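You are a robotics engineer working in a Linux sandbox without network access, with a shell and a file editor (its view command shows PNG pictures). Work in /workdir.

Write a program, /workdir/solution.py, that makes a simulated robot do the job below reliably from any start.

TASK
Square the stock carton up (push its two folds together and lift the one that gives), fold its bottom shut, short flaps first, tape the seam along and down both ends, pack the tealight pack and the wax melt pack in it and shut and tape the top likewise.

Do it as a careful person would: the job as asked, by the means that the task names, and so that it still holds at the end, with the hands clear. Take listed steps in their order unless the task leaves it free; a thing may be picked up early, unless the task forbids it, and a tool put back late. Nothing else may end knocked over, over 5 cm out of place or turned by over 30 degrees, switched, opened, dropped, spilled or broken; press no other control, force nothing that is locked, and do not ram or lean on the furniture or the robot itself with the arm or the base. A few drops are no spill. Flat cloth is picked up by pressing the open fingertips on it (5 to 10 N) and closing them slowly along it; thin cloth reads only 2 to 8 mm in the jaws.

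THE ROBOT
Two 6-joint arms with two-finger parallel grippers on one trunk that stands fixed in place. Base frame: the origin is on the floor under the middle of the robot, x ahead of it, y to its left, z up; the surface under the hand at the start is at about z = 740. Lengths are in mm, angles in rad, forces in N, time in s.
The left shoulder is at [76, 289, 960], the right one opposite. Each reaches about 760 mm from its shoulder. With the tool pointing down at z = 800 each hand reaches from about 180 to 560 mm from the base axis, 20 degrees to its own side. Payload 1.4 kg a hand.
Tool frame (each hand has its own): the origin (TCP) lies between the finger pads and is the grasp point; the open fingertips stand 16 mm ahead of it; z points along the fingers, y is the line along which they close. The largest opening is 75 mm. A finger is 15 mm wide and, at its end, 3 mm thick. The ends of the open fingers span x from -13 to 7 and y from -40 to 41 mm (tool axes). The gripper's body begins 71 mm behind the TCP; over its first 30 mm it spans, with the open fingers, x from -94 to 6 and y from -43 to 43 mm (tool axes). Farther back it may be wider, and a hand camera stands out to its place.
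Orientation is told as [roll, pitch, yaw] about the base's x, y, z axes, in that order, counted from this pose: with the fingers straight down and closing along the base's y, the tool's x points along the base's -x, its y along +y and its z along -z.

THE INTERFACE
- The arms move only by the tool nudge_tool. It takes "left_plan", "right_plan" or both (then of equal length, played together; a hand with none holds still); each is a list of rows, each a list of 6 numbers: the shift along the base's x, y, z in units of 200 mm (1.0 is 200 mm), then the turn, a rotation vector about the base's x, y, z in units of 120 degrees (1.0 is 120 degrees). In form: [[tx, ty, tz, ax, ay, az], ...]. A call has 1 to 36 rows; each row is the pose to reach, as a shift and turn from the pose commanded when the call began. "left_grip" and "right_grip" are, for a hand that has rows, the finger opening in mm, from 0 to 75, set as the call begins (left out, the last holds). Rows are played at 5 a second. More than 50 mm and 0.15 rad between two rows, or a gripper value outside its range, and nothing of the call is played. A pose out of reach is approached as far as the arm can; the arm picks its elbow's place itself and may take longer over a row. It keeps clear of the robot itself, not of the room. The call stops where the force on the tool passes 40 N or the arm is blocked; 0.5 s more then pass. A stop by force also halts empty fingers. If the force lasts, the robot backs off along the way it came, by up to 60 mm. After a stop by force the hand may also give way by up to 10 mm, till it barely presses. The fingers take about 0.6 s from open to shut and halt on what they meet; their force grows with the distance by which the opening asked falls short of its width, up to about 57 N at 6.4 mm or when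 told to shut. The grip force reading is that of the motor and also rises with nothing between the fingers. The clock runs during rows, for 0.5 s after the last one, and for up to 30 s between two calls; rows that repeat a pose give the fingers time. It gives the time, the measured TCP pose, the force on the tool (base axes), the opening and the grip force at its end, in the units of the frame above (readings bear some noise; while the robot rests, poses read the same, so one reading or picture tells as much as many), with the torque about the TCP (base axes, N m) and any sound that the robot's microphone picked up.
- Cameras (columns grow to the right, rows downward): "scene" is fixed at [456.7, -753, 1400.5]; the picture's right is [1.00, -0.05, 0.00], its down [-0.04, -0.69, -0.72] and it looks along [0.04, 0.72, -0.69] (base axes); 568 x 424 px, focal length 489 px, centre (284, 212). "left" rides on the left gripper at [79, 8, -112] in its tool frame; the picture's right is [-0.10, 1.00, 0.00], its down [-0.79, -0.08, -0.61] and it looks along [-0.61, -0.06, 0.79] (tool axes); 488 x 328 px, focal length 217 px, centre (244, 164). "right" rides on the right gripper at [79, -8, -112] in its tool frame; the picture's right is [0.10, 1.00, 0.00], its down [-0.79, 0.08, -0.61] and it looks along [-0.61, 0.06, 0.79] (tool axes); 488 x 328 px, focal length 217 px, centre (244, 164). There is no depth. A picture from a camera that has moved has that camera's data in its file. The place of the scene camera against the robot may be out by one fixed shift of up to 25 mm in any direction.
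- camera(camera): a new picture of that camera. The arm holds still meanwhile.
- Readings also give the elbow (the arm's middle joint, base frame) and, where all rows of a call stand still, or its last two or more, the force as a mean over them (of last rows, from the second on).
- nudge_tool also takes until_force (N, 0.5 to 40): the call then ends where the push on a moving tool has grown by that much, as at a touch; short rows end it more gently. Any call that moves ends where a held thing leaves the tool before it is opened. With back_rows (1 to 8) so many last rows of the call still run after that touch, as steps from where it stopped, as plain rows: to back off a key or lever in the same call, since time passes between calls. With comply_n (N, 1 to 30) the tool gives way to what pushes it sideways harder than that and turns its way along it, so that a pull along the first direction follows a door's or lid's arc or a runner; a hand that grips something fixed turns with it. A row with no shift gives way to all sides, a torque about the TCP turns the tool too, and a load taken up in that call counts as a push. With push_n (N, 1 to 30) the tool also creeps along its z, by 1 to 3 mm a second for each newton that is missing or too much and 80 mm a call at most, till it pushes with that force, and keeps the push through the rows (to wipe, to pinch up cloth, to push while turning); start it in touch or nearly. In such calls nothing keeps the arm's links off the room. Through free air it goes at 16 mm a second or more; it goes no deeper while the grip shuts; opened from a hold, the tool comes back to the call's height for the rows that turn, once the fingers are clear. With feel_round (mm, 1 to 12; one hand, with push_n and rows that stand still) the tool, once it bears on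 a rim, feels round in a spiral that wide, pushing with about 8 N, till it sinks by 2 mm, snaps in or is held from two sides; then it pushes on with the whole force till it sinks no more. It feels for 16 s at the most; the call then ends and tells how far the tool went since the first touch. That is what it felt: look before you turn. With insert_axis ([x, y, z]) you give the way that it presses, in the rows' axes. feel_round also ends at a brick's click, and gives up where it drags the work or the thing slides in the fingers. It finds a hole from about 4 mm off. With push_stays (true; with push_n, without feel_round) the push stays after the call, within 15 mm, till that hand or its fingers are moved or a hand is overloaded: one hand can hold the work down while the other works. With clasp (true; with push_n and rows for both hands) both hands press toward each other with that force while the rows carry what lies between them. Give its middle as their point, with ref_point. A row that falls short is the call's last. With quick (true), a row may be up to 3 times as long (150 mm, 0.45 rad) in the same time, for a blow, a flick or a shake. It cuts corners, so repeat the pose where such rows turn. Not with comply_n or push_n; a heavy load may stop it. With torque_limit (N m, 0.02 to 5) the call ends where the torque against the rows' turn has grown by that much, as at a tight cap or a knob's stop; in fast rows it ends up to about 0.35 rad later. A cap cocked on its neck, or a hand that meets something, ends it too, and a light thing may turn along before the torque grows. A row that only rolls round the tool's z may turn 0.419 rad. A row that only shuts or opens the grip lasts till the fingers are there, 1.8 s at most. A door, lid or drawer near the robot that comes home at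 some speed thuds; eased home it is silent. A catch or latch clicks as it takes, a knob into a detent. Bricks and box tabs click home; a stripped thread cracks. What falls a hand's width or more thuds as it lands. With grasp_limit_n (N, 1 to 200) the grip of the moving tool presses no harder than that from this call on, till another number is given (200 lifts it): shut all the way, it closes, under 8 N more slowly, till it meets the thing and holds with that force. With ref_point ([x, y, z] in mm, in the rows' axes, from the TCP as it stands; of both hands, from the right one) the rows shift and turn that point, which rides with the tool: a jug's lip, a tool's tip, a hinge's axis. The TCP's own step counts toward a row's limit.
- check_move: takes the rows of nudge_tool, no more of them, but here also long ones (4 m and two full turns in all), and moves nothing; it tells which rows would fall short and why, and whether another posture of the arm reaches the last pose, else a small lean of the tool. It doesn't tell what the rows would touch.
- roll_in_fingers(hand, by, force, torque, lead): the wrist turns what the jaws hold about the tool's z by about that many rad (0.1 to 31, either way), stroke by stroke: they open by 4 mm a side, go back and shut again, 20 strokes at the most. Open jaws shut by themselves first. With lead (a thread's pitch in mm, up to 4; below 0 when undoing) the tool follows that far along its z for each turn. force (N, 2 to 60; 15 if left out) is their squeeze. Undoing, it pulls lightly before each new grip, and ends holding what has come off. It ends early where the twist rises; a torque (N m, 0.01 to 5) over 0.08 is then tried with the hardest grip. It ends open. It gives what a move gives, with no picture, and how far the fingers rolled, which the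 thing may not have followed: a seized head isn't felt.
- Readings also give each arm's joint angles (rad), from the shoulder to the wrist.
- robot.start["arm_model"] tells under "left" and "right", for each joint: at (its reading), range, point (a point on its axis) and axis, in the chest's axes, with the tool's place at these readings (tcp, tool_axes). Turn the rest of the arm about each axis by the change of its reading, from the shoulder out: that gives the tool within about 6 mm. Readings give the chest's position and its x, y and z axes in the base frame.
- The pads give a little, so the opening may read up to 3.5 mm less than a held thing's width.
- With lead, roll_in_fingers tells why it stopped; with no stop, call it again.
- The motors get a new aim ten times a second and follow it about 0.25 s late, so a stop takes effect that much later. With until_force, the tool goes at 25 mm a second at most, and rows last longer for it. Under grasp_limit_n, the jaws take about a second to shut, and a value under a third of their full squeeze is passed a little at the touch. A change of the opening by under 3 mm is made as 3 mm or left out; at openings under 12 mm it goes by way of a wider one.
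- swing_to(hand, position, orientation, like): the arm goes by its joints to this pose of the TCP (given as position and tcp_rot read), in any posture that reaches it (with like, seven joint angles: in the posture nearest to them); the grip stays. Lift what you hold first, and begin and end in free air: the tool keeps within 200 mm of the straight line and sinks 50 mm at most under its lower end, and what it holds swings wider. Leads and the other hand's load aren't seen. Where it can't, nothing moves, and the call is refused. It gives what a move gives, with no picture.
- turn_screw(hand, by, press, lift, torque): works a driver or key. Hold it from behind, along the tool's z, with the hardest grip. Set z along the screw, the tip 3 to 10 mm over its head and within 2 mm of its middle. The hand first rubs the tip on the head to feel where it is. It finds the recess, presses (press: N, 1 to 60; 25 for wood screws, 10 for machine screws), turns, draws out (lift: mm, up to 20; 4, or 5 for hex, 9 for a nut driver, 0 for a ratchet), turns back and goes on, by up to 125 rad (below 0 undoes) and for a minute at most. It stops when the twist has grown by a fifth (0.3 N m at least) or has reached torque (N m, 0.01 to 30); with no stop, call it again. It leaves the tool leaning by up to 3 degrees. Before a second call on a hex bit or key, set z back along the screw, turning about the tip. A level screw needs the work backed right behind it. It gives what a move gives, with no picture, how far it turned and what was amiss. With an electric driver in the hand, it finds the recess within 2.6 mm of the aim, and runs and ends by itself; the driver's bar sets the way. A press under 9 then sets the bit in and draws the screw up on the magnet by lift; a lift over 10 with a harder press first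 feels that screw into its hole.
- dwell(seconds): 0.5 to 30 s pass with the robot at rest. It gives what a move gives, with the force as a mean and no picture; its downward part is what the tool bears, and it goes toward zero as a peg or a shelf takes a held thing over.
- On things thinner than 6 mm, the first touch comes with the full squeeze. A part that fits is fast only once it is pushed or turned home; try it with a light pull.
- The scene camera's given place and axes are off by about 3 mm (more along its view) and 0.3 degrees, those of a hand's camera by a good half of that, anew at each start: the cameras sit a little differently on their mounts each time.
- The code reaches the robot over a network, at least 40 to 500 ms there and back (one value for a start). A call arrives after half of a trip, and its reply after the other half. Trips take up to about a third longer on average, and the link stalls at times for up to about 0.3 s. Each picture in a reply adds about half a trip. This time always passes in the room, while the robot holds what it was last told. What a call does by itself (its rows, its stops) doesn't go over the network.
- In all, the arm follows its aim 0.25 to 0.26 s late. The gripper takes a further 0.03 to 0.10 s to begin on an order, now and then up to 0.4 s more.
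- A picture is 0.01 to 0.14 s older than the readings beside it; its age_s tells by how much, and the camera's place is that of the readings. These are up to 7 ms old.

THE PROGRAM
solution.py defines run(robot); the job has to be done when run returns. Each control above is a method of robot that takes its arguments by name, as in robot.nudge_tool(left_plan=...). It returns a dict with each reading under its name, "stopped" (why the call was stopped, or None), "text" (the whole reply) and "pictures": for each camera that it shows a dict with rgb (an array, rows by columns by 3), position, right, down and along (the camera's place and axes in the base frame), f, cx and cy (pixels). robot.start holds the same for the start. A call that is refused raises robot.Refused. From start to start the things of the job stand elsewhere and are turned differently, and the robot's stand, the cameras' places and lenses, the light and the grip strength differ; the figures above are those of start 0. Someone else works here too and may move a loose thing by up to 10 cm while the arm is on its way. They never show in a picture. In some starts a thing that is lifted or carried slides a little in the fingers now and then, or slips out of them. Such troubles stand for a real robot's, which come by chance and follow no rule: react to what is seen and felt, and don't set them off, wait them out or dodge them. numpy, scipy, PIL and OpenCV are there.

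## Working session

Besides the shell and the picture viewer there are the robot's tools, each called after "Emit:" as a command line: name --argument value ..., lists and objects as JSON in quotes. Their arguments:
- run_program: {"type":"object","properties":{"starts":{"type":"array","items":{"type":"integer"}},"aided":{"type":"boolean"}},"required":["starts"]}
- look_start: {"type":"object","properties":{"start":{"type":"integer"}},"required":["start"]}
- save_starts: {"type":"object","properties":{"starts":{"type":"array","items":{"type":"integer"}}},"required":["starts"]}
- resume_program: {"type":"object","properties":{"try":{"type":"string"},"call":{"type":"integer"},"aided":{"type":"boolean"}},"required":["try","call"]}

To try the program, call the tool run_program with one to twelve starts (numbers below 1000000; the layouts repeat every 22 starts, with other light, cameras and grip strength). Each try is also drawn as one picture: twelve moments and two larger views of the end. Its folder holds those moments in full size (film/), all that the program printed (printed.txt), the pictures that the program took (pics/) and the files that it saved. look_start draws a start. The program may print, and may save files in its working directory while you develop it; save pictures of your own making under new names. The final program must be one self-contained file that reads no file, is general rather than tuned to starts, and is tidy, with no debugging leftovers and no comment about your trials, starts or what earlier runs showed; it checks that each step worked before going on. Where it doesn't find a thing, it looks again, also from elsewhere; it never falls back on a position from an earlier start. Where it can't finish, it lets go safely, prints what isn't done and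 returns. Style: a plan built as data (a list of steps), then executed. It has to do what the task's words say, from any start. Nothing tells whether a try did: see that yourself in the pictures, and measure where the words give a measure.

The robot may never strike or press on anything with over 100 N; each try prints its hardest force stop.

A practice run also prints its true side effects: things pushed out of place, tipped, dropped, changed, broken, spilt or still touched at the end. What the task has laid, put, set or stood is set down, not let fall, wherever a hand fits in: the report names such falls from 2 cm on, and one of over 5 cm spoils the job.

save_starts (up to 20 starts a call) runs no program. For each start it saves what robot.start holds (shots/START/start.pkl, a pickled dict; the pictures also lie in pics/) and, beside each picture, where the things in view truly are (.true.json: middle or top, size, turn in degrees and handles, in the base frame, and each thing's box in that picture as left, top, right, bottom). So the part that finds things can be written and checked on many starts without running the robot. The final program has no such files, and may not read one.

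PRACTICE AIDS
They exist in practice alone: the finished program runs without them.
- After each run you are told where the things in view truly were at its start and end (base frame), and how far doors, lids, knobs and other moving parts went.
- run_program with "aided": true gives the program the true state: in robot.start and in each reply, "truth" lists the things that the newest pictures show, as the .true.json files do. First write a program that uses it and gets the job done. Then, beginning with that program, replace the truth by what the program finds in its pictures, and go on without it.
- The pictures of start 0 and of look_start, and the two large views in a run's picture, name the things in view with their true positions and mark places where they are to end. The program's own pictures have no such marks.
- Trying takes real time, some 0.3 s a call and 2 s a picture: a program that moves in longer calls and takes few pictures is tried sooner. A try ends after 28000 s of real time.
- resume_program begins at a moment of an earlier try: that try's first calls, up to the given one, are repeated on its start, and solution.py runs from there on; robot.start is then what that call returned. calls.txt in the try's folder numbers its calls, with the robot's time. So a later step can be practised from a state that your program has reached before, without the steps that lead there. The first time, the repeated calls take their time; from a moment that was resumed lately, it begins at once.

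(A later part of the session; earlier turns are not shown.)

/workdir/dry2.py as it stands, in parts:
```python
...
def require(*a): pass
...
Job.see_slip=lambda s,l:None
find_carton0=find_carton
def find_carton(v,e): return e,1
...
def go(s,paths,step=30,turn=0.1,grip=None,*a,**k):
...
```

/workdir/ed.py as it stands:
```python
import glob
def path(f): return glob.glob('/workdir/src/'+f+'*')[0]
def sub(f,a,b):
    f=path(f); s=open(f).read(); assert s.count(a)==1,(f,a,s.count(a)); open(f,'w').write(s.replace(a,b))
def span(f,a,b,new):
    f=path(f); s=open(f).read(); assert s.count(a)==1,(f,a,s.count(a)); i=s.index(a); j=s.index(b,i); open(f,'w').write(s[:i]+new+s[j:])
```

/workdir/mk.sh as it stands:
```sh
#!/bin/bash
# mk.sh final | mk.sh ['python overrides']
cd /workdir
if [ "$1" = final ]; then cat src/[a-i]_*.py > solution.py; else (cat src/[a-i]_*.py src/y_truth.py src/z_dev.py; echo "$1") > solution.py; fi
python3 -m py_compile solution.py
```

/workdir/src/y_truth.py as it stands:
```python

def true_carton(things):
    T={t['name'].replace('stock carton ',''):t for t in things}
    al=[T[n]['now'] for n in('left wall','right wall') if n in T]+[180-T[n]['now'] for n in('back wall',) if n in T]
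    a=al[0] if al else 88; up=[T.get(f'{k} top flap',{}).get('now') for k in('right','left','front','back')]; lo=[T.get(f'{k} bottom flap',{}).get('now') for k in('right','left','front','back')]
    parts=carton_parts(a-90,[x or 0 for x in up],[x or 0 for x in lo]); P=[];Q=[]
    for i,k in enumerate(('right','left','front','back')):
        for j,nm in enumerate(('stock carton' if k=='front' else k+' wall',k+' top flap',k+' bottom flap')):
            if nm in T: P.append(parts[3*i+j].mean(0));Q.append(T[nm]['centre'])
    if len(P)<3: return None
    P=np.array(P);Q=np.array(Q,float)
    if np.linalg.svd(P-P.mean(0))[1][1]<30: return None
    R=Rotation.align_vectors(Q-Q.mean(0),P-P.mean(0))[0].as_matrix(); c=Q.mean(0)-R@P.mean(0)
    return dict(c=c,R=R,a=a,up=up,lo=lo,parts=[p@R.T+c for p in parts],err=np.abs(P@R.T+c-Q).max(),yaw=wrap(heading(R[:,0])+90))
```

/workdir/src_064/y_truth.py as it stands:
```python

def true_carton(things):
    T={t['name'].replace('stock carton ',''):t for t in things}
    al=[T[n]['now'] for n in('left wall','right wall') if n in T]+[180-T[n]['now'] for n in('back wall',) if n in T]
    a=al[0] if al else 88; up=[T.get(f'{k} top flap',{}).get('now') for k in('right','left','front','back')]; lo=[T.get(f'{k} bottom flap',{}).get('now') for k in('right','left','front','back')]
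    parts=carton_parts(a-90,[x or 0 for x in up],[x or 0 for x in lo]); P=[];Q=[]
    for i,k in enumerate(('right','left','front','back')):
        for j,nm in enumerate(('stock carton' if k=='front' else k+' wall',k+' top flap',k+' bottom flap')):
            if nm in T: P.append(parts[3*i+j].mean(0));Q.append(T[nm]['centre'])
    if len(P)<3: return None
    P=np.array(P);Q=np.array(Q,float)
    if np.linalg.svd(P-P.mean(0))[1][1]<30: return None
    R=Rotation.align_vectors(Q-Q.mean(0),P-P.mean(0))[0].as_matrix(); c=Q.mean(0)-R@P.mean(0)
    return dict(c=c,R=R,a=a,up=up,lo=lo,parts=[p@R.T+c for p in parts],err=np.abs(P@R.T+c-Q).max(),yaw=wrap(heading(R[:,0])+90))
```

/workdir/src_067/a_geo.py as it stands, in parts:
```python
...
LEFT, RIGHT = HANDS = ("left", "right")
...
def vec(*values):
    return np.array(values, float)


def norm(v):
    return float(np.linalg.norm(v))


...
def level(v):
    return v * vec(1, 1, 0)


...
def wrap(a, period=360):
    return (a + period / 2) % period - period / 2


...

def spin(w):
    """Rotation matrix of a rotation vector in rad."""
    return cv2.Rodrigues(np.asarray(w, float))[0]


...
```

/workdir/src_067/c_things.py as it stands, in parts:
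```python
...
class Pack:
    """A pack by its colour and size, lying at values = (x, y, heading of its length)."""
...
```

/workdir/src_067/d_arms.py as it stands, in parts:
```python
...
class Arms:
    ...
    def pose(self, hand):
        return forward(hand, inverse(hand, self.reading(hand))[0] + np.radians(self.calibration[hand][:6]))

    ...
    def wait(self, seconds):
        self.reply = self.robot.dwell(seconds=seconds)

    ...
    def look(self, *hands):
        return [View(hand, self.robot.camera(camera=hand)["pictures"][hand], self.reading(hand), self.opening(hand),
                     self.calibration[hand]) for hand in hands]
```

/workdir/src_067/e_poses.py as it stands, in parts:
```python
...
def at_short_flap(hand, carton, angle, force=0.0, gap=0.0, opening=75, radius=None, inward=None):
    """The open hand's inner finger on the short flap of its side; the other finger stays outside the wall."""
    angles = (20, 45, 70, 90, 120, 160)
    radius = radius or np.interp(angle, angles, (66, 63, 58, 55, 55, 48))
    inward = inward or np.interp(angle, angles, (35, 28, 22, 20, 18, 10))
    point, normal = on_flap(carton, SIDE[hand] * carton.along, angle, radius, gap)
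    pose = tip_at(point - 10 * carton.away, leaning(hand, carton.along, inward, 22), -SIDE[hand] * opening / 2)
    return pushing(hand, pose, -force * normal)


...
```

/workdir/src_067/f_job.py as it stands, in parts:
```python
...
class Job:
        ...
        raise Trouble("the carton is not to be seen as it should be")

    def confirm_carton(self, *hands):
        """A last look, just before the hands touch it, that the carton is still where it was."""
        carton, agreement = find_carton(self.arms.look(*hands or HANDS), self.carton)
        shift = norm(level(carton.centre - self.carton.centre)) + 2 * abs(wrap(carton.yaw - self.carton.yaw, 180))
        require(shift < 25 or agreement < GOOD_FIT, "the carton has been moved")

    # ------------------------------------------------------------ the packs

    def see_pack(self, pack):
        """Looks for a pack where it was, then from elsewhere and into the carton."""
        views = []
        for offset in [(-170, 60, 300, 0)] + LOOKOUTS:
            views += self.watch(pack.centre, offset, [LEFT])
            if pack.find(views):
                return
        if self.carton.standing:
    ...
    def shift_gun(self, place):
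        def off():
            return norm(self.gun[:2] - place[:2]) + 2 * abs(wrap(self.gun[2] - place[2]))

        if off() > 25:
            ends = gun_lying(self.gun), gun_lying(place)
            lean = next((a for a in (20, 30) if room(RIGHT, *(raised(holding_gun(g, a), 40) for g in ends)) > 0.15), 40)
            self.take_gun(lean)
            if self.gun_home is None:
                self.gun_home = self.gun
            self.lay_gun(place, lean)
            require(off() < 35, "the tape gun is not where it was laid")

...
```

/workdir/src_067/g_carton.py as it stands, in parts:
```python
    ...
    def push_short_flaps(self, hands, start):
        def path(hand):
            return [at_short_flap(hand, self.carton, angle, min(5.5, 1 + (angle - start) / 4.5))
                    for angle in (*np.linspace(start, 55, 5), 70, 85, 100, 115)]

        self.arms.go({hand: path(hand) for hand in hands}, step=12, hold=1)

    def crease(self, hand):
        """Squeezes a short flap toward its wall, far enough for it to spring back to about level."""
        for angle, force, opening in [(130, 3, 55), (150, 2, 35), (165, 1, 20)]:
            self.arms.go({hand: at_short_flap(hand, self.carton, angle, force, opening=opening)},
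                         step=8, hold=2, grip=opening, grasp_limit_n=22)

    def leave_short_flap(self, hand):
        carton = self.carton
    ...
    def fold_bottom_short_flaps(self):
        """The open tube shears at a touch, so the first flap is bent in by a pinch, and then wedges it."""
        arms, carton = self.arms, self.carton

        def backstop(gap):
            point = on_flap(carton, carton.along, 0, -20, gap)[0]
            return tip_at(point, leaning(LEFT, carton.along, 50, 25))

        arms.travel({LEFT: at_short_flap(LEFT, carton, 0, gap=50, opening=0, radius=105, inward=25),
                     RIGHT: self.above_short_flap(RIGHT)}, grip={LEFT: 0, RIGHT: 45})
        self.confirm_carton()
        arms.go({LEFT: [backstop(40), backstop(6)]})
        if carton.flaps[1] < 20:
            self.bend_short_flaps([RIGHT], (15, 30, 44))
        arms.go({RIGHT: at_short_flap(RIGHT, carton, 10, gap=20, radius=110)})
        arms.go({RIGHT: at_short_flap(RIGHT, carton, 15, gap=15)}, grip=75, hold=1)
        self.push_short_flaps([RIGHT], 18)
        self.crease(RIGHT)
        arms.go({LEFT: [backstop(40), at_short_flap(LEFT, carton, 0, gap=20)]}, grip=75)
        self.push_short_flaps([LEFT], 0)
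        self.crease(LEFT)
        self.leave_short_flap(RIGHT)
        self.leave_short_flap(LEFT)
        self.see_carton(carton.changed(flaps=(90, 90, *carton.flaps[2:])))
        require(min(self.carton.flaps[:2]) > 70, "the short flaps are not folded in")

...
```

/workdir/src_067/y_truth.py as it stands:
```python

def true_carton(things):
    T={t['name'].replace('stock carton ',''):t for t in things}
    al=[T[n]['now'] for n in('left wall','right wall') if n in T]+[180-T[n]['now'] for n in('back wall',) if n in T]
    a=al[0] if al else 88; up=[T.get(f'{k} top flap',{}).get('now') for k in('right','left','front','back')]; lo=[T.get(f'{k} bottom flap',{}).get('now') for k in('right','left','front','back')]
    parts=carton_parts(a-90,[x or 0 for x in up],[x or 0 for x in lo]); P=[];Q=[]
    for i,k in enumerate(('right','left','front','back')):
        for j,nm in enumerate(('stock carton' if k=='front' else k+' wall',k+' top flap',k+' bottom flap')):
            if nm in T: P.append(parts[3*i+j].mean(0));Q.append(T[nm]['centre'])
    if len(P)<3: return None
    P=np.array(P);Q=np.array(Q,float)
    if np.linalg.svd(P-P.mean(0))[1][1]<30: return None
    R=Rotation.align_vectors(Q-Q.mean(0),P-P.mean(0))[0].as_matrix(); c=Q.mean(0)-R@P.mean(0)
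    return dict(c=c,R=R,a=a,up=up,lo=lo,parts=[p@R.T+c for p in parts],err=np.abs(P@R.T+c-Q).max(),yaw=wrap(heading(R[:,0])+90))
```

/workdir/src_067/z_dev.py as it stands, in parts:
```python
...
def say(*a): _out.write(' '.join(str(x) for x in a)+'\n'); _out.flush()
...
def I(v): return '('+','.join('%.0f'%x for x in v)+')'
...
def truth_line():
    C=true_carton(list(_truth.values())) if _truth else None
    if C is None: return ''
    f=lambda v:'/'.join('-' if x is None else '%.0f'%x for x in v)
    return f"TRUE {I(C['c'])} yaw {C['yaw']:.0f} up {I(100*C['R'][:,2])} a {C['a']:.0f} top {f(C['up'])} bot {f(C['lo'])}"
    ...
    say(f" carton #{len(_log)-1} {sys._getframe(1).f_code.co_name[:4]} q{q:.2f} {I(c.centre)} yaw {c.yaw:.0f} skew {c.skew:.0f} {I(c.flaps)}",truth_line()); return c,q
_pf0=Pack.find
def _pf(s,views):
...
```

```bash
cd /workdir; for r in 067_start4 067_start6 067_start7; do grep -A16 "== 14" runs/$r/out.txt | grep -E "crease|leave|fold_top" | sed -E 's/\|.*box//' | cut -c1-100 | tr '\n' ';'; echo; done;  grep -A26 "== 6 " runs/067_start4/out.txt | grep -E "crease|leave|push|carton" | sed -E 's/\|.*box//' | cut -c1-170
```

```text
  . fold_top_short_flaps:1362 c330 t595 (452,91)-4 a88 -12/-12/-1/1 ;  . fold_top_short_flaps:1364 c333 t596 (452,91)-4 a88 -12/-12/-1/1 ;  . fold_top_short_flaps:1367 c335 t602 (451,91)-4 a88 122/103/-1/0 ;  . crease:1324 c336 t603 (451,91)-4 a88 132/102/-1/0 ;  . crease:1324 c337 t605 (451,91)-3 a88 144/102/-1/0 ;  . crease:1324 c338 t606 (451,91)-3 a88 160/102/-1/0 ;  . leave_short_flap:1329 c340 t627 (451,91)-3 a88 118/102/-1/0 ;  . leave_short_flap:1330 c341 t629 (451,91)-3 a88 98/102/-1/0 ;  . fold_top_short_flaps:1371 c342 t633 (451,91)-3 a88 98/102/-1/0 ;  . fold_top_short_flaps:1372 c343 t635 (451,91)-3 a88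 98/102/-1/0 ;  . fold_top_short_flaps:1373 c344 t637 (452,91)-3 a88 98/102/-0/0 ;  . fold_top_short_flaps:1375 c345 t642 (451,91)-3 a88 98/103/38/-1 ;  . fold_top_short_flaps:1376 c346 t644 (451,91)-3 a88 98/103/29/-1 ;  . fold_top_short_flaps:1377 c347 t645 (451,91)-3 a88 98/88/28/-1 ;
  . fold_top_short_flaps:1362 c315 t667 (455,87)-5 a88 -12/-12/-1/1 ;  . fold_top_short_flaps:1364 c318 t669 (455,87)-5 a88 -12/-12/-1/1 ;  . fold_top_short_flaps:1367 c320 t676 (454,87)-5 a88 121/104/-1/0 ;  . crease:1324 c321 t678 (454,87)-5 a88 128/104/-1/0 ;  . crease:1324 c322 t679 (454,87)-5 a88 138/104/-1/0 ;  . crease:1324 c323 t681 (454,87)-5 a88 159/104/-1/0 ;  . leave_short_flap:1329 c325 t703 (454,87)-5 a88 117/104/-1/0 ;  . leave_short_flap:1330 c326 t705 (454,87)-5 a88 97/104/-1/0 ;  . fold_top_short_flaps:1371 c327 t709 (454,87)-5 a88 97/104/-1/0 ;  . fold_top_short_flaps:1372 c328 t712 (454,87)-5 a88 97/104/-1/0 ;  . fold_top_short_flaps:1373 c329 t714 (456,88)-4 a88 97/104/0/0 ;  . fold_top_short_flaps:1375 c330 t719 (456,88)-4 a88 97/103/38/-2 ;  . fold_top_short_flaps:1376 c331 t721 (456,88)-4 a88 97/103/29/-2 ;  . fold_top_short_flaps:1377 c332 t723 (456,88)-4 a88 97/88/28/-2 ;
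  . fold_top_short_flaps:1362 c323 t583 (444,76)-5 a88 -12/-12/-0/-2 ;  . fold_top_short_flaps:1364 c326 t584 (444,76)-5 a88 -12/-12/-0/-2 ;  . fold_top_short_flaps:1367 c328 t590 (442,77)-4 a88 125/104/-0/-2 ;  . crease:1324 c329 t592 (442,77)-4 a88 132/104/-0/-2 ;  . crease:1324 c330 t594 (442,77)-4 a88 138/104/-0/-2 ;  . crease:1324 c331 t595 (442,77)-4 a88 159/104/-0/-2 ;  . leave_short_flap:1329 c333 t617 (442,77)-4 a88 119/104/-0/-2 ;  . leave_short_flap:1330 c334 t619 (442,77)-4 a88 97/104/-0/-2 ;  . fold_top_short_flaps:1371 c335 t622 (442,77)-4 a88 97/104/-0/-2 ;  . fold_top_short_flaps:1372 c336 t625 (442,77)-4 a88 97/104/-0/-2 ;  . fold_top_short_flaps:1373 c337 t626 (447,81)-4 a88 97/104/0/-2 ;  . fold_top_short_flaps:1375 c338 t632 (446,83)-4 a88 97/105/38/-2 ;  . fold_top_short_flaps:1376 c339 t634 (446,83)-4 a88 97/105/29/-2 ;  . fold_top_short_flaps:1377 c340 t636 (444,85)-3 a88 97/88/29/-2 ;
 carton #43 conf q0.82 (460,-58,871) yaw -3 skew -1 (0,5,-3,2) TRUE (455,-56,870) yaw -2 up (3,0,-100) a 89 top 0/0/1/0 bot -1/-1/0/-0
  . push_short_flaps:1319 c140 t251 (449,-60)-1 a90 118/-1/0/-0 
  . crease:1324 c141 t252 (449,-67)0 a89 128/-1/0/-0 
  . crease:1324 c142 t253 (451,-64)1 a87 144/-1/0/-0 
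  . crease:1324 c144 t256 (451,-60)1 a87 162/-1/0/-0 brushed row 3 (right hand): 
  . push_short_flaps:1319 c146 t262 (448,-68)3 a87 162/117/-1/-0 
  . crease:1324 c147 t264 (447,-62)3 a87 161/124/-1/-0 
  . crease:1324 c148 t265 (447,-60)4 a87 161/136/-1/-0 
  . crease:1324 c149 t267 (446,-60)4 a87 161/156/-1/-0 
  . leave_short_flap:1329 c150 t268 (445,-60)3 a87 119/156/-1/-0 
  . leave_short_flap:1330 c151 t269 (445,-60)3 a87 112/156/-1/-0 
  . leave_short_flap:1329 c152 t270 (444,-58)3 a87 111/116/-1/-0 
  . leave_short_flap:1330 c153 t272 (444,-59)3 a88 102/101/-1/-0 
  . see_carton:951 c154 t275 |L(357,82,1083) e(-0,-1,-0) F(-4,3,-6) w74.7/0 |R(358,-196,1083) e(1,-2,-0) F(0,0,-2) w75.0/0 
 carton #45 see_ q0.81 (452,-59,871) yaw 3 skew 2 (92,91,-8,3) TRUE (444,-59,869) yaw 3 up (3,0,-100) a 88 top 1/1/1/1 bot 102/101/-1/-0
```

```bash
cd /workdir && cat > e3.py <<'E'
from ed import *
span('f','''        carton, agreement = find_carton(self.arms.look(*hands or HANDS), self.carton)''','''
    # ------------------------------------------------------------ the packs''','''        carton, spread = self.carton, vec(5, 5, 3, 2, *[5 if self.carton.standing else 1] * 4)
        values, agreement = fit(self.arms.look(*hands or HANDS), carton.model, carton.values, spread, reaches=(12, 8, 4, 4))
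        require(agreement > 0.42 and displacement(values, carton.values) < 25, "the carton has been moved")
''')
sub('a','''def spin(w):''','''def displacement(a, b):
    """How far apart two places (x, y, yaw) are, with 2 mm counted for each degree."""
    return norm(a[:2] - b[:2]) + 2 * abs(wrap(a[2] - b[2]))


def spin(w):''')
span('f','''        def off():''','''            ends = gun_lying''','''        if displacement(self.gun, place) > 25:
''')
sub('f','require(off() < 35,','require(displacement(self.gun, place) < 35,')
sub('e','(66, 63, 58, 55, 55, 48)','(66, 60, 53, 51, 53, 48)')
sub('g','''        self.arms.go({hand: path(hand) for hand in hands}, step=12, hold=1)

    def crease(self, hand):
        """Squeezes a short flap toward its wall, far enough for it to spring back to about level."""
        for angle, force, opening in [(130, 3, 55), (150, 2, 35), (165, 1, 20)]:''','''        self.arms.go({hand: path(hand) for hand in hands}, step=12, hold=1)
        require(all(self.arms.pose(hand)[0][2] < at_short_flap(hand, self.carton, 100)[0][2] for hand in hands),
                "a short flap doesn't go down")

    def crease(self, hand, gap=20):
        """Squeezes a short flap toward its wall, far enough for it to spring back to about level."""
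        for angle, force, opening in [(130, 3, 55), (150, 2, 35), (185 - gap, 1, gap)]:''')
sub('g','''        self.crease(RIGHT)
        arms.wait(20)''','''        self.crease(RIGHT, gap=26)
        arms.wait(20)''')
sub('z','''_pf0=Pack.find''','''_fit0=fit
def fit(views,model,guess,spread,*a,**k):
    r=_fit0(views,model,guess,spread,*a,**k)
    if sys._getframe(1).f_code.co_name=='confirm_carton': say(f" conf #{len(_log)-1} q{r[1]:.2f} {I(r[0]-guess)}",truth_line())
    return r
_pf0=Pack.find''')
E
python3 e3.py; grep -h "push_short_flaps" runs/06[457]_start*/out.txt | grep -v "|L.*|R" | cut -c26-120 | awk '{print $3,$4}' | tr '\n' ' '; sed -i 's/^find_carton0=find_carton/Job.confirm_carton=lambda s,*h:None\nfind_carton0=find_carton/' dry2.py; GAP=60 python3 dry2.py 10 11 12 13 14 15 16 17 18 19 20 21 2>&1 | grep -v calls | cut -c1-200
```

```text
|R(410,-171,891) e(9,13,10) |L(421,30,893) e(0,0,0) |R(383,-312,892) e(-5,5,4) |L(377,-96,889) e(7,-19,20) |R(416,-171,892) e(9,12,11) |L(414,39,891) e(13,-17,16) |R(409,-165,893) e(10,14,12) |L(424,38,902) e(23,-23,27) |R(412,-163,891) e(9,13,10) |R(380,-227,888) e(-1,5,3) |L(357,-15,889) e(14,-21,16) |R(416,-167,894) e(8,13,13) |L(416,37,894) e(14,-23,18) |R(413,-168,893) e(8,13,11) |L(428,34,905) e(24,-25,30) |R(425,-170,894) e(8,15,13) |L(436,23,930) e(30,-32,55) |R(415,-165,893) e(9,14,12) |L(416,42,890) e(13,-19,15) |R(413,-159,890) e(8,13,10) |L(433,44,901) e(24,-23,25) |R(435,-158,892) e(10,14,13) |L(458,46,900) e(24,-21,25) |R(417,-170,893) e(9,12,12) |L(429,26,925) e(27,-31,50) |R(415,-166,893) e(10,14,13) |L(431,37,903) e(22,-22,27) |R(423,-171,894) e(9,15,12) |L(424,29,893) e(18,-24,19) |R(411,-168,892) e(10,13,11) |L(416,39,892) e(12,-20,17) 10  5 stand_up:arms.travel(each(pinch, 0, 30, 156, 15, centre=here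)) {'l tip-carton': 8, 'r tip-carton': 6, 'l fing-carton': 7, 'r fing-carton': 2}
10 10 stand_up:arms.travel(each(pinch, 0, 30, 156, 15, centre=here)) {'l tip-carton': 8, 'r tip-carton': 5, 'l fing-carton': 8, 'r fing-carton': 1}
10 14 sc:return point - R @ vec(0, across, 16), R {'r tip-carton': 10}
12  2 slide_flat:self.arms.travel(each(tip, 0, 80), grip=0) {'arms': 53}
```

```bash
cd /workdir && grep -H -A8 -E "push_short_flaps.*\|L\([0-9]+,[0-9]+,9(2|3|0)[0-9]\)" runs/06[457]_start*/out.txt | grep -E "push_short|crease|leave" | sed -E 's/runs.//; s/.out.txt//' | cut -c1-150 | head -36
```

```text
065_start1:  . push_short_flaps:1266 c120 t214 |L(424,38,902) e(23,-23,27) F(0,0,5) w74.6/1 box(420,-82)3 a87 162/121/-2/0 
065_start1-  . crease:1271 c121 t215 |L(424,33,898) e(15,-18,18) F(-2,3,2) w56.3/1 box(419,-78)3 a88 162/131/-2/0 
065_start1-  . crease:1271 c122 t216 |L(425,33,898) e(12,-19,17) F(-7,3,2) w37.2/1 box(419,-73)4 a88 162/138/-1/0 
065_start1-  . crease:1271 c123 t218 |L(423,38,895) e(8,-12,12) F(0,-0,1) w19.0/2 box(419,-73)4 a88 162/159/-1/0 
065_start1-  . leave_short_flap:1276 c124 t219 |R(415,-163,896) e(1,1,1) F(4,2,1) w75.0/0 box(419,-73)4 a88 116/159/-1/0 
065_start1-  . leave_short_flap:1277 c125 t221 |R(413,-234,1010) e(1,1,1) F(-4,3,-3) w75.0/0 box(419,-73)4 a88 98/159/-1/0 
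065_start1-  . leave_short_flap:1276 c126 t222 |L(419,36,897) e(3,-4,2) F(4,-5,1) w74.6/1 box(417,-65)4 a88 98/119/-1/0 
065_start1-  . leave_short_flap:1277 c127 t224 |L(418,109,1006) e(1,-1,-3) F(6,-2,1) w74.5/0 box(417,-65)4 a88 98/98/-1/0 
065_start6:  . push_short_flaps:1266 c121 t256 |L(428,34,905) e(24,-25,30) F(1,-1,7) w74.8/2 box(436,-84)4 a87 161/117/-1/0 
065_start6-  . crease:1271 c122 t257 |L(428,30,901) e(16,-19,21) F(-3,3,3) w57.8/1 box(435,-79)4 a87 161/128/-1/0 
065_start6-  . crease:1271 c123 t259 |L(428,30,901) e(13,-20,20) F(2,-2,4) w38.3/1 box(434,-74)4 a88 161/135/-1/0 
065_start6-  . crease:1271 c124 t261 |L(427,35,898) e(10,-13,15) F(-0,-1,1) w19.4/2 box(434,-73)5 a88 161/157/-1/0 
065_start6-  . leave_short_flap:1276 c125 t262 |R(421,-165,896) e(2,2,1) F(4,2,1) w75.1/0 box(434,-73)4 a88 116/156/-1/0 
065_start6-  . leave_short_flap:1277 c126 t264 |R(420,-239,1014) e(1,-1,5) F(-7,3,-4) w75.1/0 box(434,-73)4 a88 98/157/-1/0 
065_start6-  . leave_short_flap:1276 c127 t266 |L(422,34,898) e(4,-3,3) F(5,-4,1) w75.1/0 box(432,-68)5 a88 98/119/-1/0 
065_start6-  . leave_short_flap:1277 c128 t268 |L(417,107,1007) e(-1,-1,-2) F(5,-2,0) w75.1/0 box(432,-67)5 a88 98/98/-1/0 
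065_start7:  . push_short_flaps:1266 c128 t227 |L(436,23,930) e(30,-32,55) F(-2,2,14) w75.0/1 box(443,-93)10 a86 160/71/-4/-0 
065_start7-  . crease:1271 c129 t228 |L(438,19,914) e(24,-27,35) F(-1,-0,7) w55.7/1 box(443,-88)9 a87 161/111/-2/-0 
065_start7-  . crease:1271 c132 t233 |L(440,20,909) e(23,-26,29) F(1,-3,5) w35.2/2 box(441,-81)9 a87 161/129/-2/-0 brushed row 3 (right hand):,row 1 (
065_start7-  . crease:1271 c133 t234 |L(438,24,904) e(18,-20,22) F(-4,2,4) w19.7/2 box(441,-79)9 a87 161/152/-2/-0 
065_start7-  . leave_short_flap:1276 c134 t235 |R(432,-169,896) e(1,1,1) F(2,1,1) w75.0/0 box(441,-79)9 a87 117/152/-2/-0 
065_start7-  . leave_short_flap:1277 c135 t237 |R(433,-241,1010) e(0,-0,2) F(-8,3,-4) w75.0/0 box(440,-78)9 a87 116/152/-2/-0 
065_start7-  . leave_short_flap:1276 c136 t238 |L(428,31,901) e(7,-3,6) F(4,-4,2) w75.0/0 box(435,-73)10 a87 114/120/-1/-0 
065_start7-  . leave_short_flap:1277 c137 t240 |L(420,106,1007) e(2,2,-1) F(5,-3,-0) w75.0/0 box(434,-70)11 a88 100/100/-1/-0 
067_start3:  . push_short_flaps:1319 c119 t220 |L(433,44,901) e(24,-23,25) F(2,-1,5) w75.0/0 box(447,-73)3 a87 160/124/-1/1 
067_start3-  . crease:1324 c120 t221 |L(433,41,900) e(17,-17,20) F(-5,2,2) w55.9/1 box(446,-68)3 a88 161/130/-1/1 
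067_start3-  . crease:1324 c121 t222 |L(433,41,900) e(13,-18,19) F(-4,2,2) w37.2/1 box(445,-63)3 a88 161/136/-1/1 
067_start3-  . crease:1324 c122 t224 |L(432,47,896) e(10,-11,13) F(-7,3,1) w19.0/2 box(445,-62)4 a88 160/158/-1/1 
067_start3-  . leave_short_flap:1329 c123 t224 |R(421,-156,895) e(2,1,-0) F(5,2,2) w75.0/0 box(445,-62)4 a88 116/158/-1/1 
067_start3-  . leave_short_flap:1330 c124 t226 |R(420,-228,1010) e(1,0,1) F(-3,1,-4) w75.0/0 box(445,-62)4 a88 98/158/-1/1 
067_start3-  . leave_short_flap:1329 c125 t227 |L(427,43,896) e(4,-4,2) F(4,-4,-0) w75.0/0 box(443,-58)4 a88 98/121/-1/1 
067_start3-  . leave_short_flap:1330 c126 t229 |L(424,116,1006) e(-1,-1,-3) F(5,-2,0) w75.0/0 box(442,-56)5 a88 98/97/-1/1 
067_start4:  . push_short_flaps:1319 c146 t262 |L(458,46,900) e(24,-21,25) F(1,-1,6) w75.0/1 box(448,-68)3 a87 162/117/-1/-0 
067_start4-  . crease:1324 c147 t264 |L(457,41,898) e(16,-17,18) F(-4,2,1) w55.8/1 box(447,-62)3 a87 161/124/-1/-0 
067_start4-  . crease:1324 c148 t265 |L(458,43,897) e(12,-16,17) F(-5,3,2) w34.2/2 box(447,-60)4 a87 161/136/-1/-0 
067_start4-  . crease:1324 c149 t267 |L(456,46,895) e(9,-11,12) F(-4,3,1) w20.1/2 box(446,-60)4 a87 161/156/-1/-0 
```

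```bash
cd /workdir && sed -n '/== 6 /,/== 7 /p' runs/067_start5/out.txt | cut -c1-175; sed -n '/== 6 /,/== 7 /p' runs/065_start7/out.txt | cut -c1-175 | head -14
```

```text
== 6 fold the bottom's short flaps call 132 t257 real 254 cpu 13
  . fold_bottom_short_flaps:1341 c133 t261 |L(418,104,1036) e(2,0,-0) F(2,-2,-0) w0.0/42 |R(437,-175,1047) e(-1,1,-0) F(3,1,4) w44.6/0 
 carton #46 conf q0.90 (430,-67,871) yaw 1 skew -1 (2,4,1,-1) TRUE (445,-65,871) yaw 2 up (0,0,-100) a 89 top -0/1/1/0 bot -0/1/1/1
  . fold_bottom_short_flaps:1344 c136 t264 |L(426,65,907) e(-0,1,-0) F(-1,2,1) w0.0/43 
  . bend_short_flaps:1303 c137 t266 |R(439,-177,987) e(1,1,1) F(4,2,1) w44.6/0 
  . bend_short_flaps:1304 c138 t268 |R(438,-178,987) e(0,-0,1) F(4,2,2) w2.6/56 
  . bend_short_flaps:1306 c139 t270 |R(437,-129,968) e(-0,1,0) F(-4,-5,0) w2.8/56 
  . bend_short_flaps:1307 c140 t273 |R(437,-130,969) e(1,-0,1) F(-1,-0,1) w39.6/0 
  . bend_short_flaps:1308 c141 t274 |R(436,-121,1015) e(-0,0,2) F(-3,-3,-4) w39.6/0 
  . fold_bottom_short_flaps:1347 c142 t278 |R(423,-219,1022) e(0,1,1) F(1,0,3) w39.6/0 
  . fold_bottom_short_flaps:1348 c143 t279 |R(423,-217,977) e(1,-1,0) F(-0,0,2) w74.8/0 
  . push_short_flaps:1319 c144 t283 |R(417,-170,893) e(9,12,12) F(0,2,5) w74.8/1 box(443,-65)2 a89 120/1/1/1 
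  . crease:1324 c145 t285 |R(418,-169,889) e(3,7,6) F(-2,-0,4) w55.6/1 box(443,-71)3 a89 129/1/1/1 
  . crease:1324 c146 t286 |R(424,-174,887) e(6,4,5) F(-7,-2,-0) w37.6/2 box(447,-75)4 a87 142/1/1/1 
  . crease:1324 c147 t287 |R(426,-178,886) e(5,0,2) F(-4,-3,0) w20.4/3 box(448,-72)4 a87 160/1/1/1 
  . fold_bottom_short_flaps:1351 c148 t289 |L(414,107,975) e(-1,1,1) F(-0,1,-3) w74.4/0 
  . push_short_flaps:1319 c149 t294 |L(429,26,925) e(27,-31,50) F(-0,2,13) w74.8/1 box(449,-88)4 a87 160/76/-4/1 
  . crease:1324 c150 t296 |L(429,25,907) e(19,-22,27) F(-1,1,5) w56.0/1 box(448,-82)4 a87 160/121/-1/1 
  . crease:1324 c151 t297 |L(430,26,906) e(17,-22,25) F(1,-3,4) w35.2/1 box(447,-76)4 a87 161/131/-1/1 
  . crease:1324 c153 t300 |L(429,30,903) e(14,-17,20) F(-5,2,1) w18.4/4 box(447,-75)4 a87 160/152/-1/1 brushed row 3 (left hand):  
  . leave_short_flap:1329 c154 t302 |R(422,-166,894) e(-0,2,-1) F(4,2,1) w75.0/0 box(446,-75)4 a87 116/153/-1/1 
  . leave_short_flap:1330 c155 t304 |R(423,-236,1012) e(0,3,3) F(1,1,1) w75.0/0 box(446,-75)4 a87 113/153/-1/1 
  . leave_short_flap:1329 c156 t305 |L(421,32,900) e(4,-4,5) F(4,-3,-1) w75.0/0 box(444,-73)4 a87 110/120/-1/1 
  . leave_short_flap:1330 c157 t307 |L(417,105,1007) e(1,-1,-2) F(5,-2,0) w75.0/0 box(443,-71)4 a88 102/102/-1/1 
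  . see_carton:951 c158 t310 |L(334,74,1081) e(1,1,-3) F(-1,1,-1) w75.0/0 |R(333,-206,1083) e(-0,-1,-1) F(-3,-1,-7) w75.0/0 
 carton #48 see_ q0.94 (433,-71,871) yaw 4 skew 2 (91,91,7,1) TRUE (443,-72,871) yaw 4 up (0,-0,-100) a 88 top -0/1/0/0 bot 102/102/-1/1
== 7 fold the bottom's long flaps call 162 t312 real 308 cpu 14
== 6 fold the bottom's short flaps call 111 t193 real 202 cpu 15
  . fold_bottom_short_flaps:1288 c112 t197 |L(418,101,1036) e(-0,-0,-0) F(0,-1,0) w0.0/45 |R(446,-178,1045) e(-1,-0,-2) F(-0,0,1) w44.6/0 
 carton #39 conf q0.95 (437,-72,871) yaw 2 skew -1 (-1,-1,-0,-3) TRUE (438,-68,871) yaw 4 up (0,0,-100) a 88 top -0/1/1/0 bot -1/-0/0/0
  . fold_bottom_short_flaps:1291 c115 t199 |L(428,63,905) e(-1,0,-2) F(-4,2,2) w0.0/45 
  . bend_short_flaps:1250 c116 t201 |R(446,-179,986) e(-0,1,-0) F(5,1,1) w44.6/0 
  . bend_short_flaps:1251 c117 t203 |R(446,-178,985) e(-0,1,-1) F(4,1,2) w2.6/59 
  . bend_short_flaps:1253 c118 t205 |R(446,-127,970) e(1,5,2) F(-3,-8,1) w2.6/59 
  . bend_short_flaps:1254 c119 t207 |R(445,-130,969) e(0,1,1) F(-2,-5,-1) w39.7/1 
  . bend_short_flaps:1255 c120 t208 |R(444,-123,1016) e(-0,-0,2) F(-5,-5,-5) w39.7/0 
  . fold_bottom_short_flaps:1294 c121 t211 |R(433,-221,1020) e(0,-0,-1) F(-0,1,2) w39.7/0 
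  . fold_bottom_short_flaps:1295 c122 t212 |R(432,-220,977) e(0,-2,-0) F(1,-1,3) w74.6/0 
  . push_short_flaps:1266 c123 t216 |R(425,-170,894) e(8,15,13) F(-0,2,6) w74.9/1 box(436,-61)8 a88 124/-0/0/-0 
  . crease:1271 c124 t218 |R(427,-169,892) e(3,8,8) F(1,1,4) w57.8/1 box(436,-67)9 a87 132/-0/0/-0 
  . crease:1271 c125 t219 |R(430,-171,890) e(3,9,7) F(2,1,3) w40.6/2 box(437,-75)10 a87 139/-0/0/-0 
```

```bash
cd /workdir && cat > e4.py <<'E'
from ed import *
sub('g','''        require(all(self.arms.pose(hand)[0][2] < at_short_flap(hand, self.carton, 100)[0][2] for hand in hands),
                "a short flap doesn't go down")
''','')
sub('g','''                         step=8, hold=2, grip=opening, grasp_limit_n=22)
''','''                         step=8, hold=2, grip=opening, grasp_limit_n=22)
        require(self.arms.pose(hand)[0][2] < at_short_flap(hand, self.carton, 95)[0][2], "a short flap doesn't go down")
''')
E
python3 e4.py; ./mk.sh 'TRUST_TAPE=False'
```

```text
(no output)
```

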